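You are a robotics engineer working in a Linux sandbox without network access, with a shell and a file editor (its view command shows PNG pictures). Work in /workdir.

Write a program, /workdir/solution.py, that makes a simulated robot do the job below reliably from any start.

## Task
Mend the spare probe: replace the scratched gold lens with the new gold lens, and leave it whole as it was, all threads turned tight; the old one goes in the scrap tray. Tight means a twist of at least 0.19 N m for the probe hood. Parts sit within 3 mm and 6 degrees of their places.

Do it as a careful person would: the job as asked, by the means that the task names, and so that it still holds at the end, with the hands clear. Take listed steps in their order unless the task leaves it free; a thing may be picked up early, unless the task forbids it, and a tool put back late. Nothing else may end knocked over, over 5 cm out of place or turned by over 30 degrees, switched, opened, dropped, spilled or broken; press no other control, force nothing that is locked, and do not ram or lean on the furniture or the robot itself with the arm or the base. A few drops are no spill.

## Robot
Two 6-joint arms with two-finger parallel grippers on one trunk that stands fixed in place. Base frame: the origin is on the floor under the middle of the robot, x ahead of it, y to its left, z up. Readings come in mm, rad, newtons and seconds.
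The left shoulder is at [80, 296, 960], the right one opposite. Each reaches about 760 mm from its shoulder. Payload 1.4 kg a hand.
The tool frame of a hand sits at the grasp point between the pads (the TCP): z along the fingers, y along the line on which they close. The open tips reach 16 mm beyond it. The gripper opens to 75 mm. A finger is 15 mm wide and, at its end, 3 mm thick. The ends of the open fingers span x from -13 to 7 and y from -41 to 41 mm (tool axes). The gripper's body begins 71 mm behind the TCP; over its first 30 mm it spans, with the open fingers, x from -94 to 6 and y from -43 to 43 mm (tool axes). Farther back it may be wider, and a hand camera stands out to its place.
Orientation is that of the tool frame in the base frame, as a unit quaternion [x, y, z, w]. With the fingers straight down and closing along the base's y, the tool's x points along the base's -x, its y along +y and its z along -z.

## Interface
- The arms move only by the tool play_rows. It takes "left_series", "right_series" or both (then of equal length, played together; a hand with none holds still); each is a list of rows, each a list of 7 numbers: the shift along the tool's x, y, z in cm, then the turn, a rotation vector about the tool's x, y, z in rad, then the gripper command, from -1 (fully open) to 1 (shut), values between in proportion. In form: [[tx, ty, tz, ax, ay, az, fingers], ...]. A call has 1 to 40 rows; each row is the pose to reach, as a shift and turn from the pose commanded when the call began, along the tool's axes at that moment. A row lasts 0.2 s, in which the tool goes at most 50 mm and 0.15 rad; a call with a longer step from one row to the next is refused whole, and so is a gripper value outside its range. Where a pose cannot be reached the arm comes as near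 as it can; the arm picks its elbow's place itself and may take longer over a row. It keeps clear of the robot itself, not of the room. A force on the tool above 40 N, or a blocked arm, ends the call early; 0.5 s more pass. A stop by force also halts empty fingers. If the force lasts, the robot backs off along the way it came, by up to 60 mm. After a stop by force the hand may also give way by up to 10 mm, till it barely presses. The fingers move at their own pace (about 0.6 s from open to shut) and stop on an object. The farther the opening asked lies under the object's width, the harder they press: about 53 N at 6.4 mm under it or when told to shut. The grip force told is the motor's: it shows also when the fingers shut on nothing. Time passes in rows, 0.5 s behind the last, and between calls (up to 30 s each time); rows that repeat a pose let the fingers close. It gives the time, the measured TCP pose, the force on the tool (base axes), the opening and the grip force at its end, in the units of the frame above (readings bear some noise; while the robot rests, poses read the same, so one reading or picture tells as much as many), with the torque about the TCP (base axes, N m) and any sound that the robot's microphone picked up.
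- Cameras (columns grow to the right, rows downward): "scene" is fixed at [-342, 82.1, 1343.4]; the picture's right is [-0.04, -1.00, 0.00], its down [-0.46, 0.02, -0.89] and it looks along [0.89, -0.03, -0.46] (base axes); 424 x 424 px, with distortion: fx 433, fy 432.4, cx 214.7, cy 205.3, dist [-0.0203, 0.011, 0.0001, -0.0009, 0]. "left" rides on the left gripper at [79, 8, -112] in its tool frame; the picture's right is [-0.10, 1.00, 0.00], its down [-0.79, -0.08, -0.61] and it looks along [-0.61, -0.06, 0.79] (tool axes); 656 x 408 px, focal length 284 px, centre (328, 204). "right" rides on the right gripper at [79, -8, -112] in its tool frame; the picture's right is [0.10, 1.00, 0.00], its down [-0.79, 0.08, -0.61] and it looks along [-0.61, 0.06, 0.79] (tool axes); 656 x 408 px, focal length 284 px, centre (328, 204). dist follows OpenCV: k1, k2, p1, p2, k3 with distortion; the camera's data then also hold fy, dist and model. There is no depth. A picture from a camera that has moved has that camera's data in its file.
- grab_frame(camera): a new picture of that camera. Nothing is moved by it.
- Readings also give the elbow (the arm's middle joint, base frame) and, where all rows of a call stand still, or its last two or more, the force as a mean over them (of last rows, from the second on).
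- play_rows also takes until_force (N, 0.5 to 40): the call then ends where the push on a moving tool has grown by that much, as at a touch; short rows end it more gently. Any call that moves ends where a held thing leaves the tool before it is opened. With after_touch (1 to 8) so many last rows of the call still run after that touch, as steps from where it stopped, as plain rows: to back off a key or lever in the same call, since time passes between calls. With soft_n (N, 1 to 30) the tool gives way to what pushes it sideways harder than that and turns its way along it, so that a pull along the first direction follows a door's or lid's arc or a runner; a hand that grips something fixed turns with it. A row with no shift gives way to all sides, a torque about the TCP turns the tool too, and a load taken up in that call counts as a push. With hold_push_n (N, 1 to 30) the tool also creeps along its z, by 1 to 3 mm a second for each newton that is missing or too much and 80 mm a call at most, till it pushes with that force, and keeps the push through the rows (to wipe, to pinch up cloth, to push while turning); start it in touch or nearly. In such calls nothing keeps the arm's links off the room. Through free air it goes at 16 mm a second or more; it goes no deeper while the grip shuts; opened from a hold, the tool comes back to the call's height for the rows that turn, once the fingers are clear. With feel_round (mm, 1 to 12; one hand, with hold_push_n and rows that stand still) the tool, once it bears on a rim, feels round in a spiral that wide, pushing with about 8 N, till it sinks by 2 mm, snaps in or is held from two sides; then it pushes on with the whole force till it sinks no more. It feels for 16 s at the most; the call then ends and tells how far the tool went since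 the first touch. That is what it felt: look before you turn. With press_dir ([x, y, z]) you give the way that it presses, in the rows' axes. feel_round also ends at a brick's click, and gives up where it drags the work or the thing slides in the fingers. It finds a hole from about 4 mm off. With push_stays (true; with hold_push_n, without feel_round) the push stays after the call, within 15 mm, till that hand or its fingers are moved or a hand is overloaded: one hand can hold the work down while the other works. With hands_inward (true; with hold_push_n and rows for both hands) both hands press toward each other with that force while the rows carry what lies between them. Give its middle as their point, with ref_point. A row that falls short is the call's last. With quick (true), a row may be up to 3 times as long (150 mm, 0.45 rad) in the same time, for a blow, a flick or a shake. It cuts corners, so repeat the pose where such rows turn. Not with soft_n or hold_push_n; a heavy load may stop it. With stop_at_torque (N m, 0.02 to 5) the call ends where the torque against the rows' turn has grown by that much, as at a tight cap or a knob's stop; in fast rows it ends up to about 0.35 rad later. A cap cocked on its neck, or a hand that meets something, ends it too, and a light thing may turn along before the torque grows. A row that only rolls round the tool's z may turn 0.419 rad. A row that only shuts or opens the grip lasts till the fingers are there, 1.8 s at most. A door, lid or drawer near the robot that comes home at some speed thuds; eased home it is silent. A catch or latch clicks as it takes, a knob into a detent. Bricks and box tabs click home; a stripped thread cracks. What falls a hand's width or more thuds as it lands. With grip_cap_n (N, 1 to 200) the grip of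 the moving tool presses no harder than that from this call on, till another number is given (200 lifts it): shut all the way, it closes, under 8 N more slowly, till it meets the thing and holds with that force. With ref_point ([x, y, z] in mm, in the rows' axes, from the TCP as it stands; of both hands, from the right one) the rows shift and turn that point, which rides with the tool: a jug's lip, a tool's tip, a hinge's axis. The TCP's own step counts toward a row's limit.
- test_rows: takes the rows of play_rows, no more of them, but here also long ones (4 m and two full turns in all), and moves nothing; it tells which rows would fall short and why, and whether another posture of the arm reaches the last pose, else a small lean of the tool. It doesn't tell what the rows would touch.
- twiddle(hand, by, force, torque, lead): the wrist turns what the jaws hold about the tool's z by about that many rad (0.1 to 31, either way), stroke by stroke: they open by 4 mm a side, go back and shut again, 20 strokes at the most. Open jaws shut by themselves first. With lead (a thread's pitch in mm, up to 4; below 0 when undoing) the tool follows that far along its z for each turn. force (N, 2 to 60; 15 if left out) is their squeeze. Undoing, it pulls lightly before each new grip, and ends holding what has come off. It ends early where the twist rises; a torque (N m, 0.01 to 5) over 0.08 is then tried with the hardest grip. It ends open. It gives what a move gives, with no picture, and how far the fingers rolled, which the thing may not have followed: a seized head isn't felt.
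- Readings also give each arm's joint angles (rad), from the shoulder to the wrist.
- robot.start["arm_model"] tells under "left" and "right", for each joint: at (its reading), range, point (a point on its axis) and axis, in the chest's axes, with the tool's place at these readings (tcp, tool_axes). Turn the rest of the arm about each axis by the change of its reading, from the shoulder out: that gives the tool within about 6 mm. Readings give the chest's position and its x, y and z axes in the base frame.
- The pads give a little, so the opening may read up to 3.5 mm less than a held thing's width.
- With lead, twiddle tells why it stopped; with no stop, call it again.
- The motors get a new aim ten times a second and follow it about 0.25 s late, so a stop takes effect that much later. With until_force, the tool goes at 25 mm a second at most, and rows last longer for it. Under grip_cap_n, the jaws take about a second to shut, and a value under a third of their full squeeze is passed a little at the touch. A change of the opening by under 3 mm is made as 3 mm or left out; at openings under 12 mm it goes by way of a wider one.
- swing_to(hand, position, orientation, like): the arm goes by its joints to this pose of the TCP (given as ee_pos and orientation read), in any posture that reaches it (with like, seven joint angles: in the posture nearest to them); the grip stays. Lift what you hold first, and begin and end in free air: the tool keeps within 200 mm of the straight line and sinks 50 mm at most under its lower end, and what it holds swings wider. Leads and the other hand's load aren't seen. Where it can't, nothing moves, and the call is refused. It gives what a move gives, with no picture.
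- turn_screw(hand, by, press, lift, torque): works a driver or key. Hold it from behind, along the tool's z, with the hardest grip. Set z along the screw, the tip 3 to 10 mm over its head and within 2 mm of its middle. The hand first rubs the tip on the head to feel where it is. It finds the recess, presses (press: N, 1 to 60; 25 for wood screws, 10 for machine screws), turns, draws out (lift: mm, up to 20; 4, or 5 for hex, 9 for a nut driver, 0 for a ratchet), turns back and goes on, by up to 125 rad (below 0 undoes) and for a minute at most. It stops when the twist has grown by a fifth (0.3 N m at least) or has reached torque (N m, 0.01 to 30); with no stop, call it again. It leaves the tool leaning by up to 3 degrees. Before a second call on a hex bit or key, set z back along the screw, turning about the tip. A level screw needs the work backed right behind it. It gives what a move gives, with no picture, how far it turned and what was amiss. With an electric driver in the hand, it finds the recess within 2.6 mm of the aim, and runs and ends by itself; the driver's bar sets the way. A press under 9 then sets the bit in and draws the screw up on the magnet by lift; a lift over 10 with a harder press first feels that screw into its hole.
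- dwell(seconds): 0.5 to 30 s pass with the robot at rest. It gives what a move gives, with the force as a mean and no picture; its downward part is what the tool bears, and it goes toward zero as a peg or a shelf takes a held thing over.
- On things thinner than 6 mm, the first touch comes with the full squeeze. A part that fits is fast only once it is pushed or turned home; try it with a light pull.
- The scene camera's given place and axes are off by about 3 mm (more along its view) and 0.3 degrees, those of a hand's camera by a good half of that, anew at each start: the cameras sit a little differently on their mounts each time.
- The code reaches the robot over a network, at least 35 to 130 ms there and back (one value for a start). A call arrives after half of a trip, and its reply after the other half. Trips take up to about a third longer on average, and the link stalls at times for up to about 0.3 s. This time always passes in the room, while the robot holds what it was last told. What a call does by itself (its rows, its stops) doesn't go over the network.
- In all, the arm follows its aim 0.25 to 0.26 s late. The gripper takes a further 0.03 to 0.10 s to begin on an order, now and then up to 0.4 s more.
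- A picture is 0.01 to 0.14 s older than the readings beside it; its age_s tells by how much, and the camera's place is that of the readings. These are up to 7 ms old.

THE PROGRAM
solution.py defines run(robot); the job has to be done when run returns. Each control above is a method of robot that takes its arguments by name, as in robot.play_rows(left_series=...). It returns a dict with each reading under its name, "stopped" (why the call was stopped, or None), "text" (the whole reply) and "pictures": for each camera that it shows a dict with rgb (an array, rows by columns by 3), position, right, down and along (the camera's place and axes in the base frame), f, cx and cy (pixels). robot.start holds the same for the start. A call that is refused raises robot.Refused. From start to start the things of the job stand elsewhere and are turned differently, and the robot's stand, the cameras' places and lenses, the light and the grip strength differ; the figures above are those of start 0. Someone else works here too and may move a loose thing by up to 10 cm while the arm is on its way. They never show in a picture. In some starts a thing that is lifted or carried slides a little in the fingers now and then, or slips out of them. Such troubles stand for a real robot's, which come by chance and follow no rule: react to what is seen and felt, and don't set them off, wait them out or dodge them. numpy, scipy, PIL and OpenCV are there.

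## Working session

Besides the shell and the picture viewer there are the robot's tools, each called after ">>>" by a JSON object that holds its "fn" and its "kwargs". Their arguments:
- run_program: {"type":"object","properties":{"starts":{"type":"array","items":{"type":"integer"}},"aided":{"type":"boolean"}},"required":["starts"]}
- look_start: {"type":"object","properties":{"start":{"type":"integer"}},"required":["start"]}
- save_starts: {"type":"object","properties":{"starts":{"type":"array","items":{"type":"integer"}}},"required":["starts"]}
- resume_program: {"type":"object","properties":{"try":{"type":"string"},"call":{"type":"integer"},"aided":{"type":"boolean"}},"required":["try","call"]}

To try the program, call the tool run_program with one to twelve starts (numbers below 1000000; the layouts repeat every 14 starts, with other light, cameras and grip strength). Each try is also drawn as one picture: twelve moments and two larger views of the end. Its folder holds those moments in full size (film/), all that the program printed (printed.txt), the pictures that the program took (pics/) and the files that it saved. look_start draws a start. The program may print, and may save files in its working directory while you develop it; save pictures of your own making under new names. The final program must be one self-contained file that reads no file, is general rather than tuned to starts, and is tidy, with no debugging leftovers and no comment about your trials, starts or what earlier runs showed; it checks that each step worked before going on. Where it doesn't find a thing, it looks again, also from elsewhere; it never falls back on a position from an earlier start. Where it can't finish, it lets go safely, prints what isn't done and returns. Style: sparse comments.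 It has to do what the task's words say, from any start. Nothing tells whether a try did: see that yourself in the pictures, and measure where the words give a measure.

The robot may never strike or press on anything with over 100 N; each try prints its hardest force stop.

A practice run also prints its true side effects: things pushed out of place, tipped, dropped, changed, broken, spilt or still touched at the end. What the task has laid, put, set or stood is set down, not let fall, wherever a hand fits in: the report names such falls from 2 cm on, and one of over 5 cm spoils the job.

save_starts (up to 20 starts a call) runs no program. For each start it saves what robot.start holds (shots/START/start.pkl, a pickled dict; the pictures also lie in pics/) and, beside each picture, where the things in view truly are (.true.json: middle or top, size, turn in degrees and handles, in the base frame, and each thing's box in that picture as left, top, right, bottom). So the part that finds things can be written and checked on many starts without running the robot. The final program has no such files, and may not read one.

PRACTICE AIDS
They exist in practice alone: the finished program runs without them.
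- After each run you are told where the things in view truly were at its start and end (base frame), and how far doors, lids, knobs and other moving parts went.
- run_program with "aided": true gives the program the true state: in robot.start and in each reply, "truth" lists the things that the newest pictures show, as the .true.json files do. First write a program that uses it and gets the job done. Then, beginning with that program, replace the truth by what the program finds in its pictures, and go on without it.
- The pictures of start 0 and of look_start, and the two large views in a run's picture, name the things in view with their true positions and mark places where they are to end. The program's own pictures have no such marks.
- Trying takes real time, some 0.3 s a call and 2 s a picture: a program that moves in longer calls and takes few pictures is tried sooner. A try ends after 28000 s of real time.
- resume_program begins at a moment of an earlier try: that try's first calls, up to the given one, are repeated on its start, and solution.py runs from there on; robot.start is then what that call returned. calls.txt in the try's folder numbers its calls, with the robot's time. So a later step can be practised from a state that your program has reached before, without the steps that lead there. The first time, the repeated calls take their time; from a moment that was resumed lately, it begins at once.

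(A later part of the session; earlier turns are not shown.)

```bash
cd /workdir; cat src/p2_eye.py
```

```text
# ---------------------------------------------------------------- shapes

def circle(z, r, n, at=(0, 0)):
    a = (np.arange(n) + 0.5) * 2 * np.pi / n
    return np.c_[at[0] + r * np.cos(a), at[1] + r * np.sin(a), np.full(n, z)], np.c_[-np.sin(a), np.cos(a), 0 * a]


def line(p, q, n):
    p, q = np.array(p, float), np.array(q, float)
    return np.linspace(p, q, n + 2)[1:-1], np.tile((q - p) / norm(q - p), (n, 1))


class Shape:
    """A turned part: solids (z0, z1, r0, r1), rims (z, r) and straight flanks (z0, z1, r)."""

    def __init__(self, solids, rims=(), flanks=()):
        self.solids, self.rims, self.flanks = list(solids), list(rims), list(flanks)

    def put(self, other, z, seen=True):
        self.solids += [(a + z, b + z, r, s) for a, b, r, s in other.solids]
        if seen:
            self.rims += [(a + z, r) for a, r in other.rims]
            self.flanks += [(a + z, b + z, r) for a, b, r in other.flanks]
        return self

    def curves(self, eye):
        found = [circle(z, r, 48) for z, r in self.rims]
        for z0, z1, r in self.flanks:
            for side in (-1, 1):
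                a = np.arctan2(eye[1], eye[0]) + side * np.arccos(min(0.99, r / norm(eye[:2])))
                x, y = r * np.cos(a), r * np.sin(a)
                found.append(line([x, y, z0], [x, y, z1], int((z1 - z0) / 3)))
        return found

    def edges(self, eye):
        """Points on the edges that are seen from the eye, and the edges' directions."""
        X, D = (np.vstack(part) for part in zip(*self.curves(eye)))
        rays = X[:, None] + ((eye - X) / norm(eye - X, axis=1, keepdims=True))[:, None] * np.geomspace(1, 160, 70)[:, None]
        r = norm(rays[..., :2], axis=2) - np.where(norm(X[:, :2], axis=1, keepdims=True) > 28, 1.2, -0.15)
        seen = np.ones(len(X), bool)
        for z0, z1, r0, r1 in self.solids:
            seen &= ~(r < np.interp(rays[..., 2], [z0 + 0.1, z1 - 0.1], [r0, r1], left=-9, right=-9)).any(1)
        return X[seen], D[seen]

    def hull(self):
        return np.vstack([circle(z, r, 24)[0] for z0, z1, r0, r1 in self.solids for z, r in ((z0, r0), (z1, r1))])


PLATE, PLATE_TOP = np.array([44.3, 34.4]), 6.7
SCREWS = np.array([[1, 1], [-1, 1], [-1, -1], [1, -1]]) * [36.15, 26.1]
SEAT, RING_STEP, SPIGOT = 74.7, 15.0, 6.0
HOOD_TOP, HOOD_HEIGHT, THREAD = 129.4, 64.8, 4.0

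RING = Shape([(-15, 0, 15, 15), (-21, -15, 11, 11)], [(-0.2, 15), (-0.2, 11.3), (-15, 15)], [(-15, 0, 15)])
HOOD = Shape([(-64.8, -7.15, 22.2, 22.2), (-7.15, 0, 22.2, 14.1)],
             [(0, 8.68), (0, 14.1), (-7.15, 22.2), (-64.8, 22.2)], [(-64.8, -48, 22.2)])
TOPPLED_RING = Shape([], [(-15, 11), (-21, 11), (-21, 8.5)], [(-21, -15, 11)]).put(RING, 0)
TOPPLED_HOOD = Shape([], [(-64.8, 18), (-42.4, 22.2), (-19.3, 22.2)], [(-48, -7.15, 22.2)]).put(HOOD, 0)


class Probe(Shape):
    """The probe's fixed body, in a frame on the table under its axis."""

    def __init__(self, rings=0):
        super().__init__([(PLATE_TOP, 21.15, 26.85, 26.85), (21.15, 67, 20.75, 20.75), (67, SEAT, 20.75, 16.5)],
                         [(21.15, 26.85), (21.15, 20.75)], [(21.15, 64, 20.75)])
        if rings:
            top = SEAT + rings * RING_STEP
            self.solids += [(SEAT, top, 15, 15)]
            self.rims += [(SEAT + k * RING_STEP, 15) for k in range(rings)] + [(top - 0.2, 15), (top - 0.2, 11.3)]
            self.flanks += [(SEAT, top, 15)]

    def curves(self, eye):
        found = super().curves(eye)
        corners = np.c_[np.sign(SCREWS) * PLATE, np.full(4, PLATE_TOP)]
        for k, screw in enumerate(SCREWS):
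            found.append(line(corners[k], corners[k - 1], 12))
            X, D = circle(PLATE_TOP, 3.3, 20, screw)
            X[(X[:, :2] - screw) @ (eye[:2] - screw) < 0, 2] += 4.6
            found.append((X, D))
        return found


# ---------------------------------------------------------------- pictures

FINGER = [(5, -1, 17), (-11, -1, 17), (5, 4.5, 17), (-11, 4.5, 17), (7, -1, -71), (-70, -1, -71),
          (7, 24, -71), (-70, 24, -71), (7, 14, -30)]
HAND = [(x, y, z) for x in (7, -94) for y in (-62, 62) for z in (-66, -90)]
# lowest and highest hue, least saturation
COLOURS = {"gold": (33, 80, 0.25), "orange": (8, 32, 0.5), "red": (315, 370, 0.3), "blue": (208, 240, 0.52)}


class View:
    """A picture of the hand camera, and where that camera was."""

    def __init__(self, picture, arm):
        self.rgb = cv2.GaussianBlur(picture["rgb"].astype(np.float32), (0, 0), 0.6)
        self.f, self.centre = picture["f"], np.array([picture["cx"], picture["cy"]])
        axes = Rotation.from_matrix(np.c_[picture["right"], picture["down"], picture["along"]]).as_matrix()
        self.camera = pose(picture["position"], axes)
        self.q, self.mount = arm.q, inv(arm.reading) @ self.camera
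        self.frame = cv2.erode(np.ones(self.rgb.shape[:2], np.uint8), np.ones((7, 7)), borderValue=0)
        self.open = self.frame.copy()
        for side in (-1, 1):
            self.cover(apply(arm.reading, np.add(FINGER, [0, arm.width / 2, 0]) * [1, side, 1]))
        self.cover(apply(arm.reading, HAND))

    def project(self, X):
        Y = apply(inv(self.camera), X)
        return self.centre + self.f * Y[..., :2] / np.maximum(Y[..., 2:], 5)

    def on_level(self, u, z):
        ray = np.c_[(np.reshape(u, (-1, 2)) - self.centre) / self.f, np.ones(np.size(u) // 2)] @ self.camera[:3, :3].T
        return self.camera[:3, 3] + ray * (z - self.camera[2, 3]) / np.minimum(ray[:, 2:], -0.02)

    def cover(self, X):
        hull = cv2.convexHull(np.round(self.project(X)).astype(np.int32))
        cv2.fillConvexPoly(self.open, hull, 0)
        cv2.polylines(self.open, [hull], True, 0, 5)

    def pick(self, image, u):
        """An image's values at some points; 0 outside it."""
        x, y = np.moveaxis(np.round(u).astype(int), -1, 0)
        inside = (x >= 0) & (x < image.shape[1]) & (y >= 0) & (y < image.shape[0])
        return image[y * inside, x * inside] * inside

    def outline(self, shape, T):
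        X, D = shape.edges(apply(inv(T), self.camera[:3, 3]))
        u = self.project(apply(T, X))
        along = self.project(apply(T, X + 0.1 * D)) - u
        along /= norm(along, axis=1)[:, None] + 1e-9
        seen = self.pick(self.open, u) > 0
        return X[seen], u[seen], along[seen] @ [[0, 1], [-1, 0]]

    def nearest_edges(self, u, normal, reach):
        d = np.arange(-reach - 1, reach + 1.01, 0.5)
        profile = 0
        for k in (-1, 0, 1):
            m = (u[:, None] + d[:, None] * normal[:, None] + k * normal[:, None, ::-1] * [1, -1]).astype(np.float32)
            profile = profile + cv2.remap(self.rgb, m[..., 0], m[..., 1], cv2.INTER_CUBIC) / 3
        slope = norm(profile[:, 2:] - profile[:, :-2], axis=2)
        left, middle, right = slope[:, :-2], slope[:, 1:-1], slope[:, 2:]
        merit = ((middle >= right) & (middle > left)) * np.minimum(middle, 30) * np.exp(-1.4 * (d[2:-2] / reach) ** 2)
        best = np.arange(len(u)), merit.argmax(1)
        a, b, c = left[best], middle[best], right[best]
        offset = d[2:-2][best[1]] + 0.25 * np.clip((a - c) / np.minimum(a - 2 * b + c, -1e-6), -1, 1)
        return u + offset[:, None] * normal, np.clip((b - 2.5) / 8, 0, 1) * (merit[best] > 0)

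    def best_shift(self, shape, T, reach):
        """The shift across the view, within about that reach, at which a shape's edges match best."""
        _, u, normal = self.outline(shape, T)
        scale = apply(inv(self.camera), apply(T, shape.hull().mean(0)))[2] / self.f
        reach = int(np.clip(reach / scale, 6, 40))
        pad = ((reach, reach), (reach, reach), (0, 0))
        smooth = cv2.GaussianBlur(self.rgb, (0, 0), 0.8)
        gx, gy = (np.pad(cv2.Sobel(smooth, -1, *d) / 8 * self.open[..., None], pad) for d in ((1, 0), (0, 1)))
        match = np.zeros((2 * reach + 1, 2 * reach + 1))
        for (x, y), (nx, ny) in zip(np.round(u).astype(int), normal):
            box = np.s_[y:y + 2 * reach + 1, x:x + 2 * reach + 1]
            across, along = norm(gx[box] * nx + gy[box] * ny, axis=2), norm(gx[box] * ny - gy[box] * nx, axis=2)
            match += (across - along) / (across + along + 4)
        y, x = np.unravel_index(match.argmax(), match.shape)
        return self.camera[:3, :2] @ [x - reach, y - reach] * scale

    def refine(self, shape, T, spread, d):
        prior, score = inv(spread), 0.0
        information = prior
        for reach in (6, 4, 3, 2, 2):
            X, u, normal = self.outline(shape, nudged(T, d))
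            if len(X) < 30:
                return 0.0, d, spread
            edge, strength = self.nearest_edges(u, normal, reach)

            def misses(d):
                return ((self.project(apply(nudged(T, d), X)) - edge) * normal).sum(1)

            r = misses(d)
            J = np.transpose([(misses(d + e) - r) / e.sum() for e in np.diag([1e-2] * 3 + [1e-4] * 3)])
            for k in range(5):
                weight = strength / (1 + (r / (reach / 5 * (1 + 2 * (k == 0)))) ** 2) / 0.7 ** 2
                information = prior + J.T * weight @ J
                d = d - np.linalg.solve(information, prior @ d + J.T @ (weight * r))
                r = misses(d)
            score = np.mean((np.abs(r) < 0.7) & (strength > 0.1))
        return score, d, inv(information)

    def fit(self, shape, T, spread, reach):
        """Fits a shape's edges near pose T. Gives the share that match, the correction and its spread."""
        best = self.refine(shape, T, spread, np.zeros(6))
        if best[0] < 0.75:
            shift = self.best_shift(shape, T, reach)
            for depth in (0, -4, 4):
                start = np.r_[shift + depth * (T[:3, 3] - self.camera[:3, 3]) / norm(T[:3, 3] - self.camera[:3, 3]), 0, 0, 0]
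                best = max(best, self.refine(shape, T, spread, start), key=lambda fit: fit[0])
        return best

    def dark_spots(self):
        """The middles of round dark spots, and their radii in pixels."""
        grey = self.rgb[..., 1]
        around = cv2.morphologyEx(grey, cv2.MORPH_CLOSE, np.ones((45, 45)))
        dark = ((grey < 0.5 * around) & (self.open > 0)).astype(np.uint8)
        spots = []
        for contour in cv2.findContours(dark, cv2.RETR_LIST, cv2.CHAIN_APPROX_NONE)[0]:
            if len(contour) >= 6:
                (x, y), (a, b), _ = cv2.fitEllipse(contour)
                if 2 < max(a, b) < 70 and min(a, b) > 0.35 * max(a, b) and cv2.contourArea(contour) > 0.6 * a * b:
                    spots.append((x, y, (max(a, b) + 1) / 2))
        return np.reshape(spots, (-1, 3))

    def spots_of(self, spots, z, radius):
        """Where the dark spots of about that radius lie on a level."""
        X = self.on_level(spots[:, :2], z)
        size = spots[:, 2] * apply(inv(self.camera), X)[:, 2] / self.f / radius
        return X[(size > 0.7) & (size < 1.45)]

    def tint(self, u):
        """Where the picture is even, and how much less blue it is than most of the even ones among these points."""
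        light = np.log(cv2.GaussianBlur(self.rgb, (0, 0), 1.5) + 4)
        slope = np.hypot(cv2.Sobel(light, -1, 1, 0), cv2.Sobel(light, -1, 0, 1)).max(2) / 8
        blue = cv2.GaussianBlur(light[..., 2] - light[..., 0], (0, 0), 1.5)
        even = ((slope < 0.028) & (self.open > 0)).astype(np.uint8)
        u = u[self.pick(even, u) > 0]
        return even, (np.percentile(self.pick(blue, u), 65) if len(u) >= 10 else np.inf) - blue

    def bare_top(self, u):
        """The even, bluish region on which most of these points lie."""
        even, tint = self.tint(u)
        even &= np.abs(tint) < 0.09
        labels = cv2.connectedComponents(cv2.morphologyEx(even, cv2.MORPH_OPEN, np.ones((3, 3))), connectivity=4)[1]
        votes = np.bincount(self.pick(labels, u))
        return np.isin(labels, 1 + np.flatnonzero(votes[1:] >= 6)).astype(np.uint8)

    def silver(self, u):
        """What is grey beside the bluish table on which these points lie."""
        tint = self.tint(u)[1]
        return cv2.morphologyEx(self.open & (tint > 0.11) & (tint < 0.42), cv2.MORPH_OPEN, np.ones((7, 7)))

    def colour(self, name):
        hue, saturation, value = cv2.split(cv2.cvtColor(cv2.GaussianBlur(self.rgb, (0, 0), 0.8) / 255, cv2.COLOR_RGB2HSV))
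        low, high, least = COLOURS[name]
        return (((hue - low) % 360 < high - low) & (saturation > least) & (value > 0.08) & (self.open > 0)).astype(np.uint8)

    def share(self, name, X):
        """How much of the outline round some points has a colour."""
        inside = self.painted(self.project(X))
        return cv2.countNonZero(inside & self.colour(name)) / max(1, cv2.countNonZero(inside))

    def painted(self, u):
        hull = cv2.convexHull(np.round(8 * u).astype(np.int32))
        return cv2.fillConvexPoly(np.zeros_like(self.open), hull, 1, shift=3) & self.open

    def blobs(self, mask, z, least, most):
        """Where the patches of a mask with a radius between two bounds lie on a level."""
        found = []
        for patch in patches(mask, 25):
            middle, radius = cv2.minEnclosingCircle(patch)
            X = self.on_level(middle, z)[0]
            if least < radius * apply(inv(self.camera), X)[2] / self.f < most:
                found.append(X)
        return found

    def fit_box(self, patch, corners):
        """Fits the outline of a box on the table to a patch. Gives their overlap and the box's pose."""
        def placed(x):
            return pose([x[0], x[1], TABLE], turn(UP * x[2] / 50))

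        def overlap(x):
            box = self.painted(self.project(apply(placed(x), corners)))
            return cv2.countNonZero(box & seen) / max(1, cv2.countNonZero(box | seen))

        seen, best = self.painted(patch), (0.0, None)
        middle = self.on_level(np.argwhere(seen).mean(0)[::-1], TABLE + corners[:, 2].mean())[0, :2]
        for yaw in np.arange(4) * np.pi / 4:
            x, step = np.r_[middle, 50 * yaw], 12.0
            while step > 0.7:
                trial = max((x + step * e for e in np.vstack([np.zeros(3), np.eye(3), -np.eye(3)])), key=overlap)
                x, step = trial, step / 2 if (trial == x).all() else step
            best = max(best, (overlap(x), placed(x)), key=lambda fit: fit[0])
        return best


def patches(mask, least):
    """The outlines of a mask's patches, largest first."""
    mask = cv2.morphologyEx(mask, cv2.MORPH_CLOSE, np.ones((3, 3)))
    hulls = [cv2.convexHull(c) for c in cv2.findContours(mask, cv2.RETR_EXTERNAL, cv2.CHAIN_APPROX_SIMPLE)[0]]
    return sorted((h[:, 0] for h in hulls if cv2.contourArea(h) > least), key=cv2.contourArea, reverse=True)


def spread_of(shift, degrees, axes=np.eye(3)):
    A = np.kron(np.eye(2), axes)
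    return A @ np.diag(np.r_[shift, np.radians(degrees)] ** 2) @ A.T


class Tracker:
    """A Kalman filter for the probe's place, the joints' offsets and play, and the camera's seat."""

    OFFSET, PLAY, SEATING = np.s_[3:9], np.s_[9:15], np.s_[15:]
    SLACK = np.array([3, 1, 1.5, 2, 3, 3]) / 1000
    FIRST_GUESS = np.r_[0, 0, 0, np.array([0, -10, 15, -10, 0, 0]) / 1000, np.zeros(12)]
    FIRST_SPREAD = np.diag(np.r_[60, 60, 0.3, np.array([15, 20, 25, 45, 35, 40]) / 1000, SLACK, 2, 2, 2.5, [0.004] * 3] ** 2)

    def __init__(self, arm):
        self.arm, self.q, self.mount = arm, arm.q, None
        self.x, self.spread = self.FIRST_GUESS, self.FIRST_SPREAD
        arm.error = self.x[self.OFFSET]

    def probe(self, x=None):
        x = self.x if x is None else x
        return pose([x[0], x[1], TABLE], turn(UP * x[2]))

    def camera(self, x=None):
        x = self.x if x is None else x
        return self.arm.chain.pose(self.arm.q + x[self.OFFSET] + x[self.PLAY]) @ self.seat(x)

    def seat(self, x=None):
        return nudged(self.mount, (self.x if x is None else x)[self.SEATING])

    def look(self):
        view = View(self.arm.robot.grab_frame(camera="left")["pictures"]["left"], self.arm)
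        self.mount = view.mount if self.mount is None else self.mount
        moved, self.q = np.abs(self.arm.q - self.q), self.arm.q
        keep, noise = np.ones(21), np.zeros(21)
        keep[self.PLAY] = np.exp(-moved / 0.008)
        noise[self.PLAY] = self.SLACK ** 2 * (1.05 - keep[self.PLAY] ** 2)
        noise[self.OFFSET] = (np.array([1, 8, 8, 10, 2, 1]) / 1000 * moved[:4].max()) ** 2
        self.x, self.spread = self.x * keep, self.spread * np.outer(keep, keep) + np.diag(noise)
        self.arm.error = self.x[self.OFFSET] + self.x[self.PLAY]
        view.camera = self.camera()
        return view

    def recall(self, view):
        """An earlier view, with its camera placed by what is known now."""
        view.camera = self.arm.chain.pose(view.q + self.x[self.OFFSET]) @ self.seat()
        return view

    def measure(self, view, shape, reach=10):
        """Fits the probe in a view; gives the share of edges that match, and the filter's new state."""
        x = self.x.copy()
        T = self.probe(x)
        J = np.transpose([gap(view.camera @ inv(self.camera(x + e)) @ self.probe(x + e), T) / 1e-5 for e in np.eye(21) * 1e-5])
        before = J @ self.spread @ J.T
        score, d, after = view.fit(shape, T, before, reach)
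        gain = self.spread @ J.T @ inv(before)
        seen = inv(view.camera) @ nudged(T, d)
        for _ in range(3):
            x += gain @ gap(view.camera @ seen, view.camera @ inv(self.camera(x)) @ self.probe(x))
        return score, x, self.spread - gain @ (before - after) @ gain.T

    def accept(self, view, x, spread):
        self.x, self.spread = x, (spread + spread.T) / 2
        self.arm.error = x[self.OFFSET] + x[self.PLAY]
        view.camera = self.camera()

    def find_probe(self, view):
        """Looks for the hood's hole above two of the plate's screws."""
        spots, tried, best = view.dark_spots(), [], (0.6,)
        screws = view.spots_of(spots, TABLE + 9, 3.7)[:, :2]
        for hole in view.spots_of(spots, TABLE + HOOD_TOP, 8.7)[:, :2]:
            near = screws[norm(screws - hole, axis=1) < 75]
            for (a, b), (m, n) in itertools.product(itertools.combinations(near, 2), itertools.permutations(SCREWS, 2)):
                yaw = np.arctan2(*(b - a)[::-1]) - np.arctan2(*(n - m)[::-1])
                middle = (a + b) / 2 - turn(UP * yaw)[:2, :2] @ (m + n) / 2
                place = np.r_[middle, (yaw + np.pi / 2) % np.pi - np.pi / 2]
                if abs(norm(b - a) / norm(n - m) - 1) > 0.12 or norm(middle - hole) > 22:
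                    continue
                if any(norm((place - old) * [1, 1, 50]) < 8 for old in tried):
                    continue
                tried.append(place)
                tilt = np.r_[(hole - middle) / HOOD_TOP @ [[0, 1], [-1, 0]], 0]
                shape = Probe().put(HOOD, HOOD_TOP)
                score, d, _ = view.refine(shape, self.probe(place), spread_of([20] * 3, [5] * 3), np.r_[0, 0, 0, tilt])
                if score > best[0] and norm(d[3:5]) < 0.15 and norm(d[:3]) < 35:
                    best = score, place, inv(view.camera) @ nudged(self.probe(place), d)
        if len(best) == 1:
            return False
        x, self.spread = np.r_[best[1], self.FIRST_GUESS[3:]], self.FIRST_SPREAD
        for _ in range(4):
            T = inv(self.camera(x)) @ self.probe(x)
            J = np.transpose([gap(inv(self.camera(x + e)) @ self.probe(x + e), T) / 1e-5 for e in np.eye(21) * 1e-5])
            x += self.spread @ J.T @ np.linalg.solve(J @ self.spread @ J.T, gap(best[2], T))
        self.accept(view, x, self.spread)
        self.accept(view, *self.measure(view, Probe().put(HOOD, HOOD_TOP))[1:])
        return True
```

```bash
cd /workdir; sed -n 1,470p src/p3_job.py
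```

```text
# ---------------------------------------------------------------- the job

PINCH = np.array([-2.0, 0.0, 12.5])  # the point between the pads that goes to a part's waist
CELL, MAP_CORNER, MAP_SIZE = 4.0, np.array([156.0, -260.0]), (161, 190)
CELLS = np.dstack([MAP_CORNER + CELL * np.moveaxis(np.indices(MAP_SIZE), 0, -1), np.full(MAP_SIZE, TABLE)])
# distance and bearing from the shoulder, height, heading and pitch of the fingers
LOOKOUTS = [(300, -2, 1000, -2, 8), (290, -24, 1000, -24, 16), (310, -47, 1000, -47, 10), (430, -32, 990, -32, 20),
            (260, -58, 1000, -58, 8), (250, -34, 1000, -34, 6), (270, -30, 1000, 40, 4), (230, -15, 1000, 85, -20),
            (380, -12, 1000, -12, 16), (420, -55, 990, -55, 18)]
TRAY_SIDES, TRAY_HEIGHT, TRAY_FLOOR = np.array([100.0, 85.0]), 24.0, 3.0
TRAY = np.array([(x * a, y * b, z) for a, b in ((50, 39.5), (47, 42.5))
                 for x in (-1, 1) for y in (-1, 1) for z in (0, TRAY_HEIGHT)])
SWINGS = np.radians([0, 15, -15, 30, -30, 45, -45, 60, -60, 80, -80, 100, -100])
QUARTER = np.pi / 2
STROKE_PITCH = np.radians(16)
TIGHT = 0.58  # N m as read: the twist asked for, the wrist's friction and a margin
HOPELESS = -6
TRUNK_FRONT, RIGHT_ARM = 145, 105
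UNSEEN_SLOPE = 0.3  # how far a thing on unseen ground is taken to lean back, per height
# headings and tilts in which a fallen part may rest, flat or against something
FLAT = np.radians([(0, 0), (0, 180)] + [(heading, 90) for heading in range(0, 360, 15)])
LEANING = np.radians(list(itertools.product(range(0, 360, 45), (25, 55, 125, 155))))


def first(pair):
    return pair[0]


def cell_of(X):
    return tuple(np.clip(np.round((X[..., :2] - MAP_CORNER) / CELL).astype(int), 0, np.subtract(MAP_SIZE, 1)).T)


def depth_in(cells):
    return CELL * cv2.distanceTransform(cells, cv2.DIST_L2, 5)


def heading_of(T):
    return np.arctan2(-T[0, 1], T[1, 1])


def toppled(T):
    return T[2, 2] < 0.98


def endwise(hold):
    return abs(hold[1, 2]) > 0.7


def landing(hold):
    """The tilt at which a part in that hold is set down: as near upright as the hand's pitch allows."""
    if endwise(hold):
        return -QUARTER * np.sign(hold[1, 2])
    lean = np.arctan2(-hold[0, 2], -hold[2, 2])
    rest = next(tilt for tilt in np.array([0, 1, -1, 2, -2]) * QUARTER if abs(lean - tilt) < 1.05)
    return lean - np.clip(lean - rest, -0.66, 0.84)


def hand_points(width):
    w = width / 2
    edges = [((x0, s * (w + 4), 17), (x1, s * (w + 22), -71)) for x0, x1 in ((6, 7), (-12, -70)) for s in (-1, 1)]
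    edges += [((x, -62, z), (x, 62, z)) for x, z in ((7, -66), (-27, -66), (-60, -66), (-94, -66), (-94, -100), (-94, -130))]
    edges += [((x, y, -130), (x, y, -280)) for x, y in ((0, 0), (-88, 0), (-44, 44), (-44, -44))]
    edges += [((7, y, -90), (100, y, -100)) for y in (-18, 8, 34)] + [((105, -18, -135), (105, 34, -135))]
    return np.vstack([np.linspace(a, b, 10) for a, b in edges])


def clear_of(X, middle, radius, top):
    """How far some points stay from an upright cylinder on the table."""
    return np.maximum(norm(X[:, :2] - middle[:2], axis=1) - radius, X[:, 2] - top).min()


def bent(line, X, depth, way):
    """A line of poses, shifted along a way till the points X get no deeper into something than at its ends."""
    limits = np.linspace(*(max(-25, depth(apply(T, X))) + 0.1 for T in (line[0], line[-1])), len(line))
    shifts = [next((d for d in range(0, 240, 4) if depth(apply(T, X) + d * way) < limit), 0) for T, limit in zip(line, limits)]
    log("bent", way[0], shifts) if max(shifts) > 0 else None
    return [pose(d * way) @ T for d, T in zip(shifts, line)]


class Part:
    """A ring of some colour, or the hood. Its foot is the point of the floor under its waist.

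    While it is upright, the fingertips reach `depth` under its top.
    """

    def __init__(self, name, colour=None):
        self.name, self.colour = name, colour
        self.shapes = (RING, TOPPLED_RING) if colour else (HOOD, TOPPLED_HOOD)
        self.radius, self.height, self.waist, self.depth = (15, 21, 7.5, 11.5) if colour else (22.2, HOOD_HEIGHT, 33.5, 39)
        self.hull, self.hands = self.shapes[0].hull(), [hand_points(min(75, w + 18)) for w in (2 * self.radius, self.height)]
        self.at, self.put = None, False  # its pose while it is loose, and whether the hand left it there

    def shape(self, T):
        return self.shapes[int(toppled(T))]

    def resting(self, foot, heading=0.0, tilt=0.0):
        """Its pose on a floor, with the top tilted toward the heading."""
        R = turn(UP * heading) @ turn([0, tilt, 0])
        return pose(np.r_[foot[:2] + self.waist * R[:2, 2], foot[2] - (self.hull @ R[2]).min()], R)

    def foot(self, T):
        return np.r_[apply(T, -self.waist * UP)[:2], apply(T, self.hull)[:, 2].min()]

    def settled(self, T, within=QUARTER):
        """Pose T, put flat if it lacks no more than that angle."""
        tilt = np.arctan2(-T[2, 0], T[2, 2])
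        flat = np.round(tilt / QUARTER) * QUARTER
        return self.resting(self.foot(T), heading_of(T), flat if abs(tilt - flat) < within else tilt)

    def clearance(self, X, T):
        middle, hull = self.foot(T), apply(T, self.hull)
        return clear_of(X, middle, norm((hull - middle)[:, :2], axis=1).max(), hull[:, 2].max())

    def hold(self, lean):
        """Its pose in the tool's frame, when the fingers lean so much against its axis."""
        R = facing(0, lean).T
        down = self.depth - 3.5 * np.cos(lean) - 8 * np.sin(lean) if 0 < lean < 0.86 else self.waist + 5.5 * (abs(lean) > 2)
        return pose(PINCH + down * R[:, 2], R)

    def end_hold(self, tilt, pitch):
        """Its pose in the tool's frame, when it lies on its side with a finger on either end."""
        R = facing(QUARTER, pitch).T @ turn([0, tilt, 0])
        return pose(PINCH + self.height / 2 * R[:, 2], R)

    def width(self, hold):
        return self.height if endwise(hold) else 2 * self.radius

    def grasp(self, top, heading):
        return pose(top, turn(UP * heading)) @ inv(self.hold(STROKE_PITCH))

    def fit(self, view, T, spread, reach):
        """Fits it near a pose; gives the share of edges that match and the correction."""
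        score, d, _ = view.fit(self.shape(T), T, spread, reach)
        return score * (d @ inv(spread) @ d < 20), d

    def evidence(self, sights, heading, tilt, slack):
        """How many more of its edges show than by chance in some views, each with a foot, and its best pose there."""
        spread = spread_of([self.radius / 3] * 2 + [3], [1, slack, 12], turn(UP * heading))
        fits = []
        for view, foot in sights:
            T = self.resting(foot, heading, tilt)
            score, d = self.fit(view, T, spread, 0.7 * self.radius)
            T = nudged(T, d)
            fits.append(((score - 0.45) * len(view.outline(self.shape(T), T)[0]), T))
        return np.mean([count for count, _ in fits]), self.settled(max(fits, key=first)[1], 0.2)


class Job:
    def __init__(self, robot):
        self.robot = robot
        self.arm = Arm(robot)
        self.eye = Tracker(self.arm)
        self.hood, self.old, self.new = Part("hood"), Part("scratched lens", "gold"), Part("new lens", "gold")
        self.stack = [self.old, Part("blue ring", "blue"), Part("red ring", "red"), self.hood]  # from the bottom up
        self.parts, self.wanted, self.stack_read = self.stack + [self.new], [self.new] + self.stack[1:], False
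        self.turns, self.tight = 0.0, False  # how far the hood is undone
        self.probe_known, self.tray, self.right = False, None, read_pose(robot.start, "right")
        self.table, self.off_table, self.unseen = np.zeros((3, *MAP_SIZE), np.uint8)
        self.held = self.hold = self.from_probe = self.doubt = None
        self.missed = []  # the tool's poses for the grips that have just failed

    # ---- where things are

    def on_probe(self, height):
        return self.eye.probe()[:3, 3] + height * UP

    def near_probe(self, T):
        return norm(T[:2, 3] - self.eye.x[:2]) < 15

    def seat_height(self, part):
        if part is self.hood:
            return HOOD_TOP + np.clip(self.turns, 0, THREAD)
        return SEAT + RING_STEP * (1 + (self.stack + [part]).index(part))

    def seat(self, part):
        return self.on_probe(self.seat_height(part) - part.height)

    def loose(self, but=None):
        return [part for part in self.parts if part.at is not None and part is not but]

    def forget(self, part):
        self.stack, part.at = [other for other in self.stack if other is not part], None

    def probe_shape(self):
        if self.hood in self.stack:
            return Probe().put(HOOD, self.seat_height(self.hood), seen=self.turns == 0)
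        return Probe(len(self.stack))

    def in_tray(self, p):
        return self.tray is not None and (np.abs(apply(inv(self.tray), p)[:2]) < TRAY_SIDES / 2 - 6).all()

    def old_in_tray(self):
        return self.old.at is not None and self.in_tray(self.old.foot(self.old.at))

    def look(self, probe=True):
        view = self.eye.look()
        if self.held:
            self.refit_hold(view)
        if probe and self.probe_known:
            score, x, spread = self.eye.measure(view, self.probe_shape())
            if score > 0.55:
                self.eye.accept(view, x, spread)
        if self.held:
            self.hold = self.eye.seat() @ view.held
        return view

    def refit_hold(self, view):
        """Finds how the held part sits in the fingers; it is taken to have tipped only if that fits far better."""
        T, clear = self.arm.tool @ self.hold, view.open
        view.open = view.frame
        axes, shape = turn(UP * heading_of(T)), self.held.shapes[int(self.hold[[0, 2], 2].max() > 0 or endwise(self.hold))]
        for start, least in ((T, 0.45), (raised(T, -12), 0.5)):
            firm, tipped = (view.fit(shape, start, spread_of([3, 1.5, 3], [0.5, tip, 0.1], axes), 8) for tip in (0.5, 6))
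            score, d, _ = tipped if tipped[0] > firm[0] + 0.12 else firm
            view.hold_seen = score > least
            if view.hold_seen:
                T = nudged(start, d)
                break
        view.open, view.held = clear, inv(view.camera) @ T
        view.cover(apply(T, self.held.hull))

    def refit(self, view, part, T, slack=6.0, least=0.55):
        """The pose of a part that rests near pose T, or None."""
        tip = 4 if self.near_probe(T) else 0.7
        score, d = part.fit(view, T, spread_of([slack, slack, 2.5], [tip, tip, 0.1 + 3 * toppled(T)]), 2.5 * slack)
        return part.settled(nudged(T, d), 0.2) if score > least else None

    def sits(self, view, part, within=2.5):
        """Whether a view shows a part in its place on the probe."""
        T = part.resting(self.seat(part))
        score, d = part.fit(view, T, spread_of([1, 1, 2], [2, 2, 0.1]), 4)
        log("sits", part.name, score, d[:3], np.degrees(d[3:5]), part.colour and view.share(part.colour, apply(T, part.hull)))
        alike = score > 0.55 and view.share(part.colour, apply(T, part.hull)) > 0.05 if part.colour else score > 0.62
        return alike and np.abs(d[:3]).max() < within and norm(d[3:5]) < 0.08

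    def hide_tall(self, view):
        view.cover(apply(self.eye.probe(), self.probe_shape().hull()))
        if self.hood.at is not None:
            view.cover(apply(self.hood.at, self.hood.hull))
        return view

    def hood_places(self, view):
        """Where a view shows the hood's open end, or a grey patch of its size: whole, or as far as the table is behind it."""
        view.cover(apply(self.eye.probe(), np.c_[np.sign(SCREWS) * PLATE, np.full(4, PLATE_TOP)]))
        silver = view.silver(view.project(CELLS[self.table > 0]))
        pixels, cut = np.argwhere(silver), silver.copy()
        cut[tuple(pixels.T)] = self.off_table[cell_of(view.on_level(pixels[:, ::-1], TABLE))] == 0
        places = list(view.spots_of(view.dark_spots(), TABLE + HOOD_HEIGHT, 18))
        for mask in (silver, cut):
            places += [p for p in view.blobs(mask, TABLE + 40, 15, 48) if all(norm((p - q)[:2]) > 30 for q in places)]
        return places

    def candidates(self, view, part, near):
        """The places in a view where a part may have its foot, nearest first."""
        self.hide_tall(view)
        for other in self.loose(part):
            if other.colour == part.colour:
                view.cover(apply(other.at, other.hull))
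        places = view.blobs(view.colour(part.colour), TABLE + 12, 9, 28) if part.colour else self.hood_places(view)
        feet = [np.r_[p[:2], TABLE + TRAY_FLOOR * self.in_tray(p)] for p in places]
        return sorted((foot for foot in feet if not self.taken(foot, part)), key=lambda foot: norm((foot - near)[:2]))

    def whereabouts(self, view, part, near):
        """Where in a view a lost part may have its foot: on top of the probe, or else on the table."""
        perch = self.seat(part) + SPIGOT / 2 * UP
        log("perch", part.colour and view.share(part.colour, apply(part.resting(perch), part.hull)))
        if part.colour and view.share(part.colour, apply(part.resting(perch), part.hull)) > 0.3:
            return [perch]
        return self.candidates(view, part, near)

    def taken(self, foot, part):
        """Whether a place is off the table or belongs to something else."""
        off = self.off_table[cell_of(foot)] + norm((CELLS[cell_of(foot)] - foot)[:2])
        if off > 14 or part is self.new and self.old_in_tray() and self.in_tray(foot):
            return True
        return any(norm((other.foot(other.at) - foot)[:2]) < 22 for other in self.loose(part))

    def spot(self, view, part, near):
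        """The pose of a part that stands upright somewhere in a view, or None."""
        fits = (self.refit(view, part, part.resting(foot), 8) for foot in self.candidates(view, part, near))
        return next((T for T in fits if T is not None), None)

    def spot_tray(self, view):
        """Gives the share of the tray that shows in a view, and its pose."""
        for patch in patches(self.hide_tall(view).colour("orange"), 200)[:2]:
            overlap, T = view.fit_box(patch, TRAY)
            if overlap > 0.78:
                return view.pick(view.open, view.project(apply(T, TRAY))).mean(), T
        return 0.0, None

    def notice(self, view):
        """Notes where the tray and the loose parts in a view have been moved to; tells whether the tray shows."""
        share, tray = self.spot_tray(view)
        if share >= 0.4:
            if self.old_in_tray():
                self.old.at = pose((tray - self.tray)[:3, 3]) @ self.old.at
            self.tray = tray
        for part in self.loose(but=self.old):
            in_view = view.pick(view.open, view.project(apply(part.at, part.hull))).mean() > 0.8
            if in_view and self.refit(view, part, part.at) is None:
                T = self.spot(view, part, part.at[:3, 3])
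                part.at = part.at if T is None else T
        return share >= 0.4

    def map_table(self, view):
        """Adds the bare table in a view to the map. Unseen ground beyond the probe may have things on it."""
        around = apply(self.eye.probe(), np.vstack([circle(0, r, 40)[0] for r in (70, 90)]))
        sure = view.project(np.vstack([around, CELLS[self.table > 0][::23]]))
        self.table |= view.pick(view.bare_top(sure), view.project(CELLS))
        seen = cv2.morphologyEx(self.table, cv2.MORPH_CLOSE, cv2.getStructuringElement(cv2.MORPH_ELLIPSE, (41, 41)))
        unseen = (1 - seen) & (norm(CELLS[..., :2], axis=2) > norm(self.eye.x[:2]))
        self.off_table, self.unseen = depth_in(1 - seen), depth_in(unseen) - depth_in(1 - unseen)

    def unseen_depth(self, X):
        return (self.unseen[cell_of(X)] - UNSEEN_SLOPE * (X[:, 2] - TABLE)).max()

    def lookouts(self):
        for r, bearing, z, *angles in LOOKOUTS:
            place = self.arm.chain.point[0, :2] + r * turn(UP * np.radians(bearing))[:2, 0]
            yield pose(np.r_[place, z], facing(*np.radians(angles)))

    def look_around(self):
        self.arm.jaws(20)
        for goal in self.lookouts():
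            self.travel(goal)
            yield self.look()

    def find_probe(self):
        """Goes from lookout to lookout till two of them agree on the probe; gives the views."""
        views, guessed = [], False
        for view in self.look_around():
            views.append(view)
            if guessed and not self.probe_known:
                score, x, spread = self.eye.measure(view, self.probe_shape(), 28)
                self.probe_known = score > 0.6
                if self.probe_known:
                    self.eye.accept(view, x, spread)
            if not self.probe_known:
                guessed = self.eye.find_probe(view) or guessed
            if self.probe_known and len(views) >= 4:
                return views
        raise Trouble("the probe was not found")

    def survey(self):
        """Finds the probe, the bare table, the tray and the new lens."""
        views = self.find_probe()
        self.arm.jaws(70)
        for share in (0.15, 0.85, 0.5):  # views from three sides tell the joints' offsets
            self.travel(self.at_hood(np.interp(share, [0, 1], self.stroke_ends()), 64))
            self.look()
        for view in map(self.eye.recall, views):
            self.map_table(view)
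        shown = 0.0
        for k, view in enumerate(itertools.chain(views, self.look_around())):
            if k >= len(views):
                self.map_table(view)
            shown, self.tray = max((shown, self.tray), self.spot_tray(view), key=first)
            if (T := self.spot(view, self.new, self.on_probe(0))) is not None:
                self.new.at = T
            if k + 1 >= len(views) and shown >= 0.4 and self.new.at is not None:
                return
        raise Trouble("the tray or the new lens was not found")

    def close_looks(self, foot):
        """Looks down on a place from up to three sides."""
        arm, X = self.arm, hand_points(20)
        arm.jaws(20)
        for swings in np.radians([(0, 20, -20), (70, 45, 100), (-70, -45, -100)]):
            for height, pitch, swing in itertools.product((100, 140, 190), (0.1, 0.3, 0.5), swings):
                R = facing(arm.chain.bearing(foot) + swing, pitch)
                goal = pose(foot + height * (UP - (pitch - 0.1) * R[:3, 2] * [2, 2, 0]), R)
                hand = apply(goal, X)
                free = self.clearance(hand) > 26 and self.unseen_depth(hand) < -15
                if free and self.in_sight(goal @ self.eye.mount, foot) and arm.room(goal) > 0.1:
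                    self.travel(goal)
                    yield self.look()
                    break

    def identify(self, part, foot):
        """The pose of a part that rests any way up near a place, or None."""
        sights = []
        for view in self.close_looks(foot):
            sights += [(view, seen) for seen in self.whereabouts(view, part, foot)[:1] if norm(seen - foot) < 45]
        if not sights:
            return None
        for ways, slack in ((FLAT, 1.5), (LEANING, 12)):
            count, T = max((part.evidence(sights, heading, tilt, slack) for heading, tilt in ways), key=first)
            log("evidence", count, T[:3, 3], T[:3, 2])
            if count > 25:
                return T

    def locate(self, part, near):
        """Looks for a part from where the hand is, then from the lookouts."""
        self.forget(part)
        tried = []
        for view in itertools.chain([self.look()], self.look_around()):
            if part is self.hood and self.sits(view, part, 6):
                return self.stack.append(part)
            self.map_table(view)
            for foot in self.whereabouts(view, part, near)[:3]:
                if sum(norm(foot - other) < 20 for other in tried) < 2:
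                    tried.append(foot)
                    part.at = self.identify(part, foot)
                    if part.at is not None:
                        return
        raise Trouble(f"the {part.name} was not found")

    # ---- where the hand may go

    def clearance(self, X, but=None, probe=True):
        """How far some points stay from the things on the table."""
        gaps = [np.inf] + [part.clearance(X, part.at) for part in self.loose(but)]
        if self.probe_known and probe:
            top = TABLE + (self.seat_height(self.stack[-1]) if self.stack else SEAT) + 26 * bool(self.doubt)
            outside = (np.abs(apply(inv(self.eye.probe()), X)[:, :2]) - PLATE).max(1)
            gaps += [clear_of(X, self.eye.x, 24, top), np.maximum(outside, X[:, 2] - TABLE - PLATE_TOP).min()]
        if self.tray is not None:
            outside = (np.abs(apply(inv(self.tray), X)[:, :2]) - TRAY_SIDES / 2 + 2).max(1)
            gaps.append(np.maximum(np.abs(outside) - 2, X[:, 2] - TABLE - TRAY_HEIGHT).min())
        return min(gaps)

    def clear_of_robot(self, X):
        return min(X[:, 0].min() - TRUNK_FRONT, clear_of(X, self.right[:3, 3], RIGHT_ARM, np.inf))

    def in_sight(self, camera, foot, part=None):
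        return self.clearance(np.linspace(camera[:3, 3], foot, 20)[:-5], part) > 12

    def travel(self, goal):
        """Goes to a pose, round the trunk and the unseen ground, and as high over the things on the way as they need."""
        arm, X, end = self.arm, hand_points(self.arm.width), self.arm.solve(goal)
        if end is None:
            raise Trouble("a place is out of the arm's reach")
        if self.held:
            X = np.vstack([X, apply(self.hold, self.held.hull)])
        d = gap(goal, arm.tool)
        n = 3 + int(max(norm(d[:3]) / 15, np.abs(end - arm.q).max() / 0.1))
        line = [arm.chain.pose(q + arm.error) for q in np.linspace(arm.q, end, n)]
        line = bent(bent(line, X, self.unseen_depth, -AHEAD), X, lambda X: TRUNK_FRONT - X[:, 0].min(), AHEAD)
        heights = np.array([T[2, 3] for T in line])
        apart = np.abs(np.arange(n) - np.arange(n)[:, None]) * norm(d[:2]) / (n - 1)
        for margin in (26, 18, 10):
            lift = np.array([self.lift_needed(apply(T, X), margin) for T in line])
            roof = (np.where(lift > 0, heights + lift, 0) - 1.2 * np.maximum(apart - 20, 0)).max(1)
            path = [raised(T, max(0, z - T[2, 3])) for T, z in zip(line, roof)]
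            if all(arm.room(T) > -0.06 for T in path):
                break
        if roof[0] > heights[0] + 6:
            arm.move(path[0], 10)
            arm.settle(path[0], 4, 3)
        arm.follow(path[1:])
        if roof[-1] > heights[-1] + 6:
            arm.move(goal, 10)

    def lift_needed(self, X, margin):
        """How far some points have to rise to clear the table and the things on it."""
        least = max(0, margin + TABLE - X[:, 2].min())
        return next(dz for dz in itertools.count(least, 4) if self.clearance(X + dz * UP) > margin)

    def merit(self, part, T, hold):
        """How well the hand gets at a part in pose T with that hold: 12 at best, at a pinch below 0."""
        tool = T @ inv(hold)
        X = apply(tool, part.hands[int(endwise(hold))])
        room = min(self.arm.room(tool), self.arm.room(raised(tool, part.depth + 40)) + 0.04)
        free = min(self.clearance(X, part, not self.near_probe(T)) - 5, self.clear_of_robot(X))
        merit = min(12, free, 50 * np.sign(room) * np.sqrt(abs(room)) - 12.5)
        merit -= 3 * sum(norm(gap(tool, other) * np.repeat([1, 100], 3)) < 20 for other in self.missed)
        depth = self.unseen_depth(X)
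        if tool[2, 0] > 0:  # pitched back, the hand's body leans far out, and low
            return merit - np.interp(depth, [-100, 0, 200], [0, 8, 68])
        return merit - np.clip(0.3 * depth, 0, np.inf if toppled(T) else 6)
```

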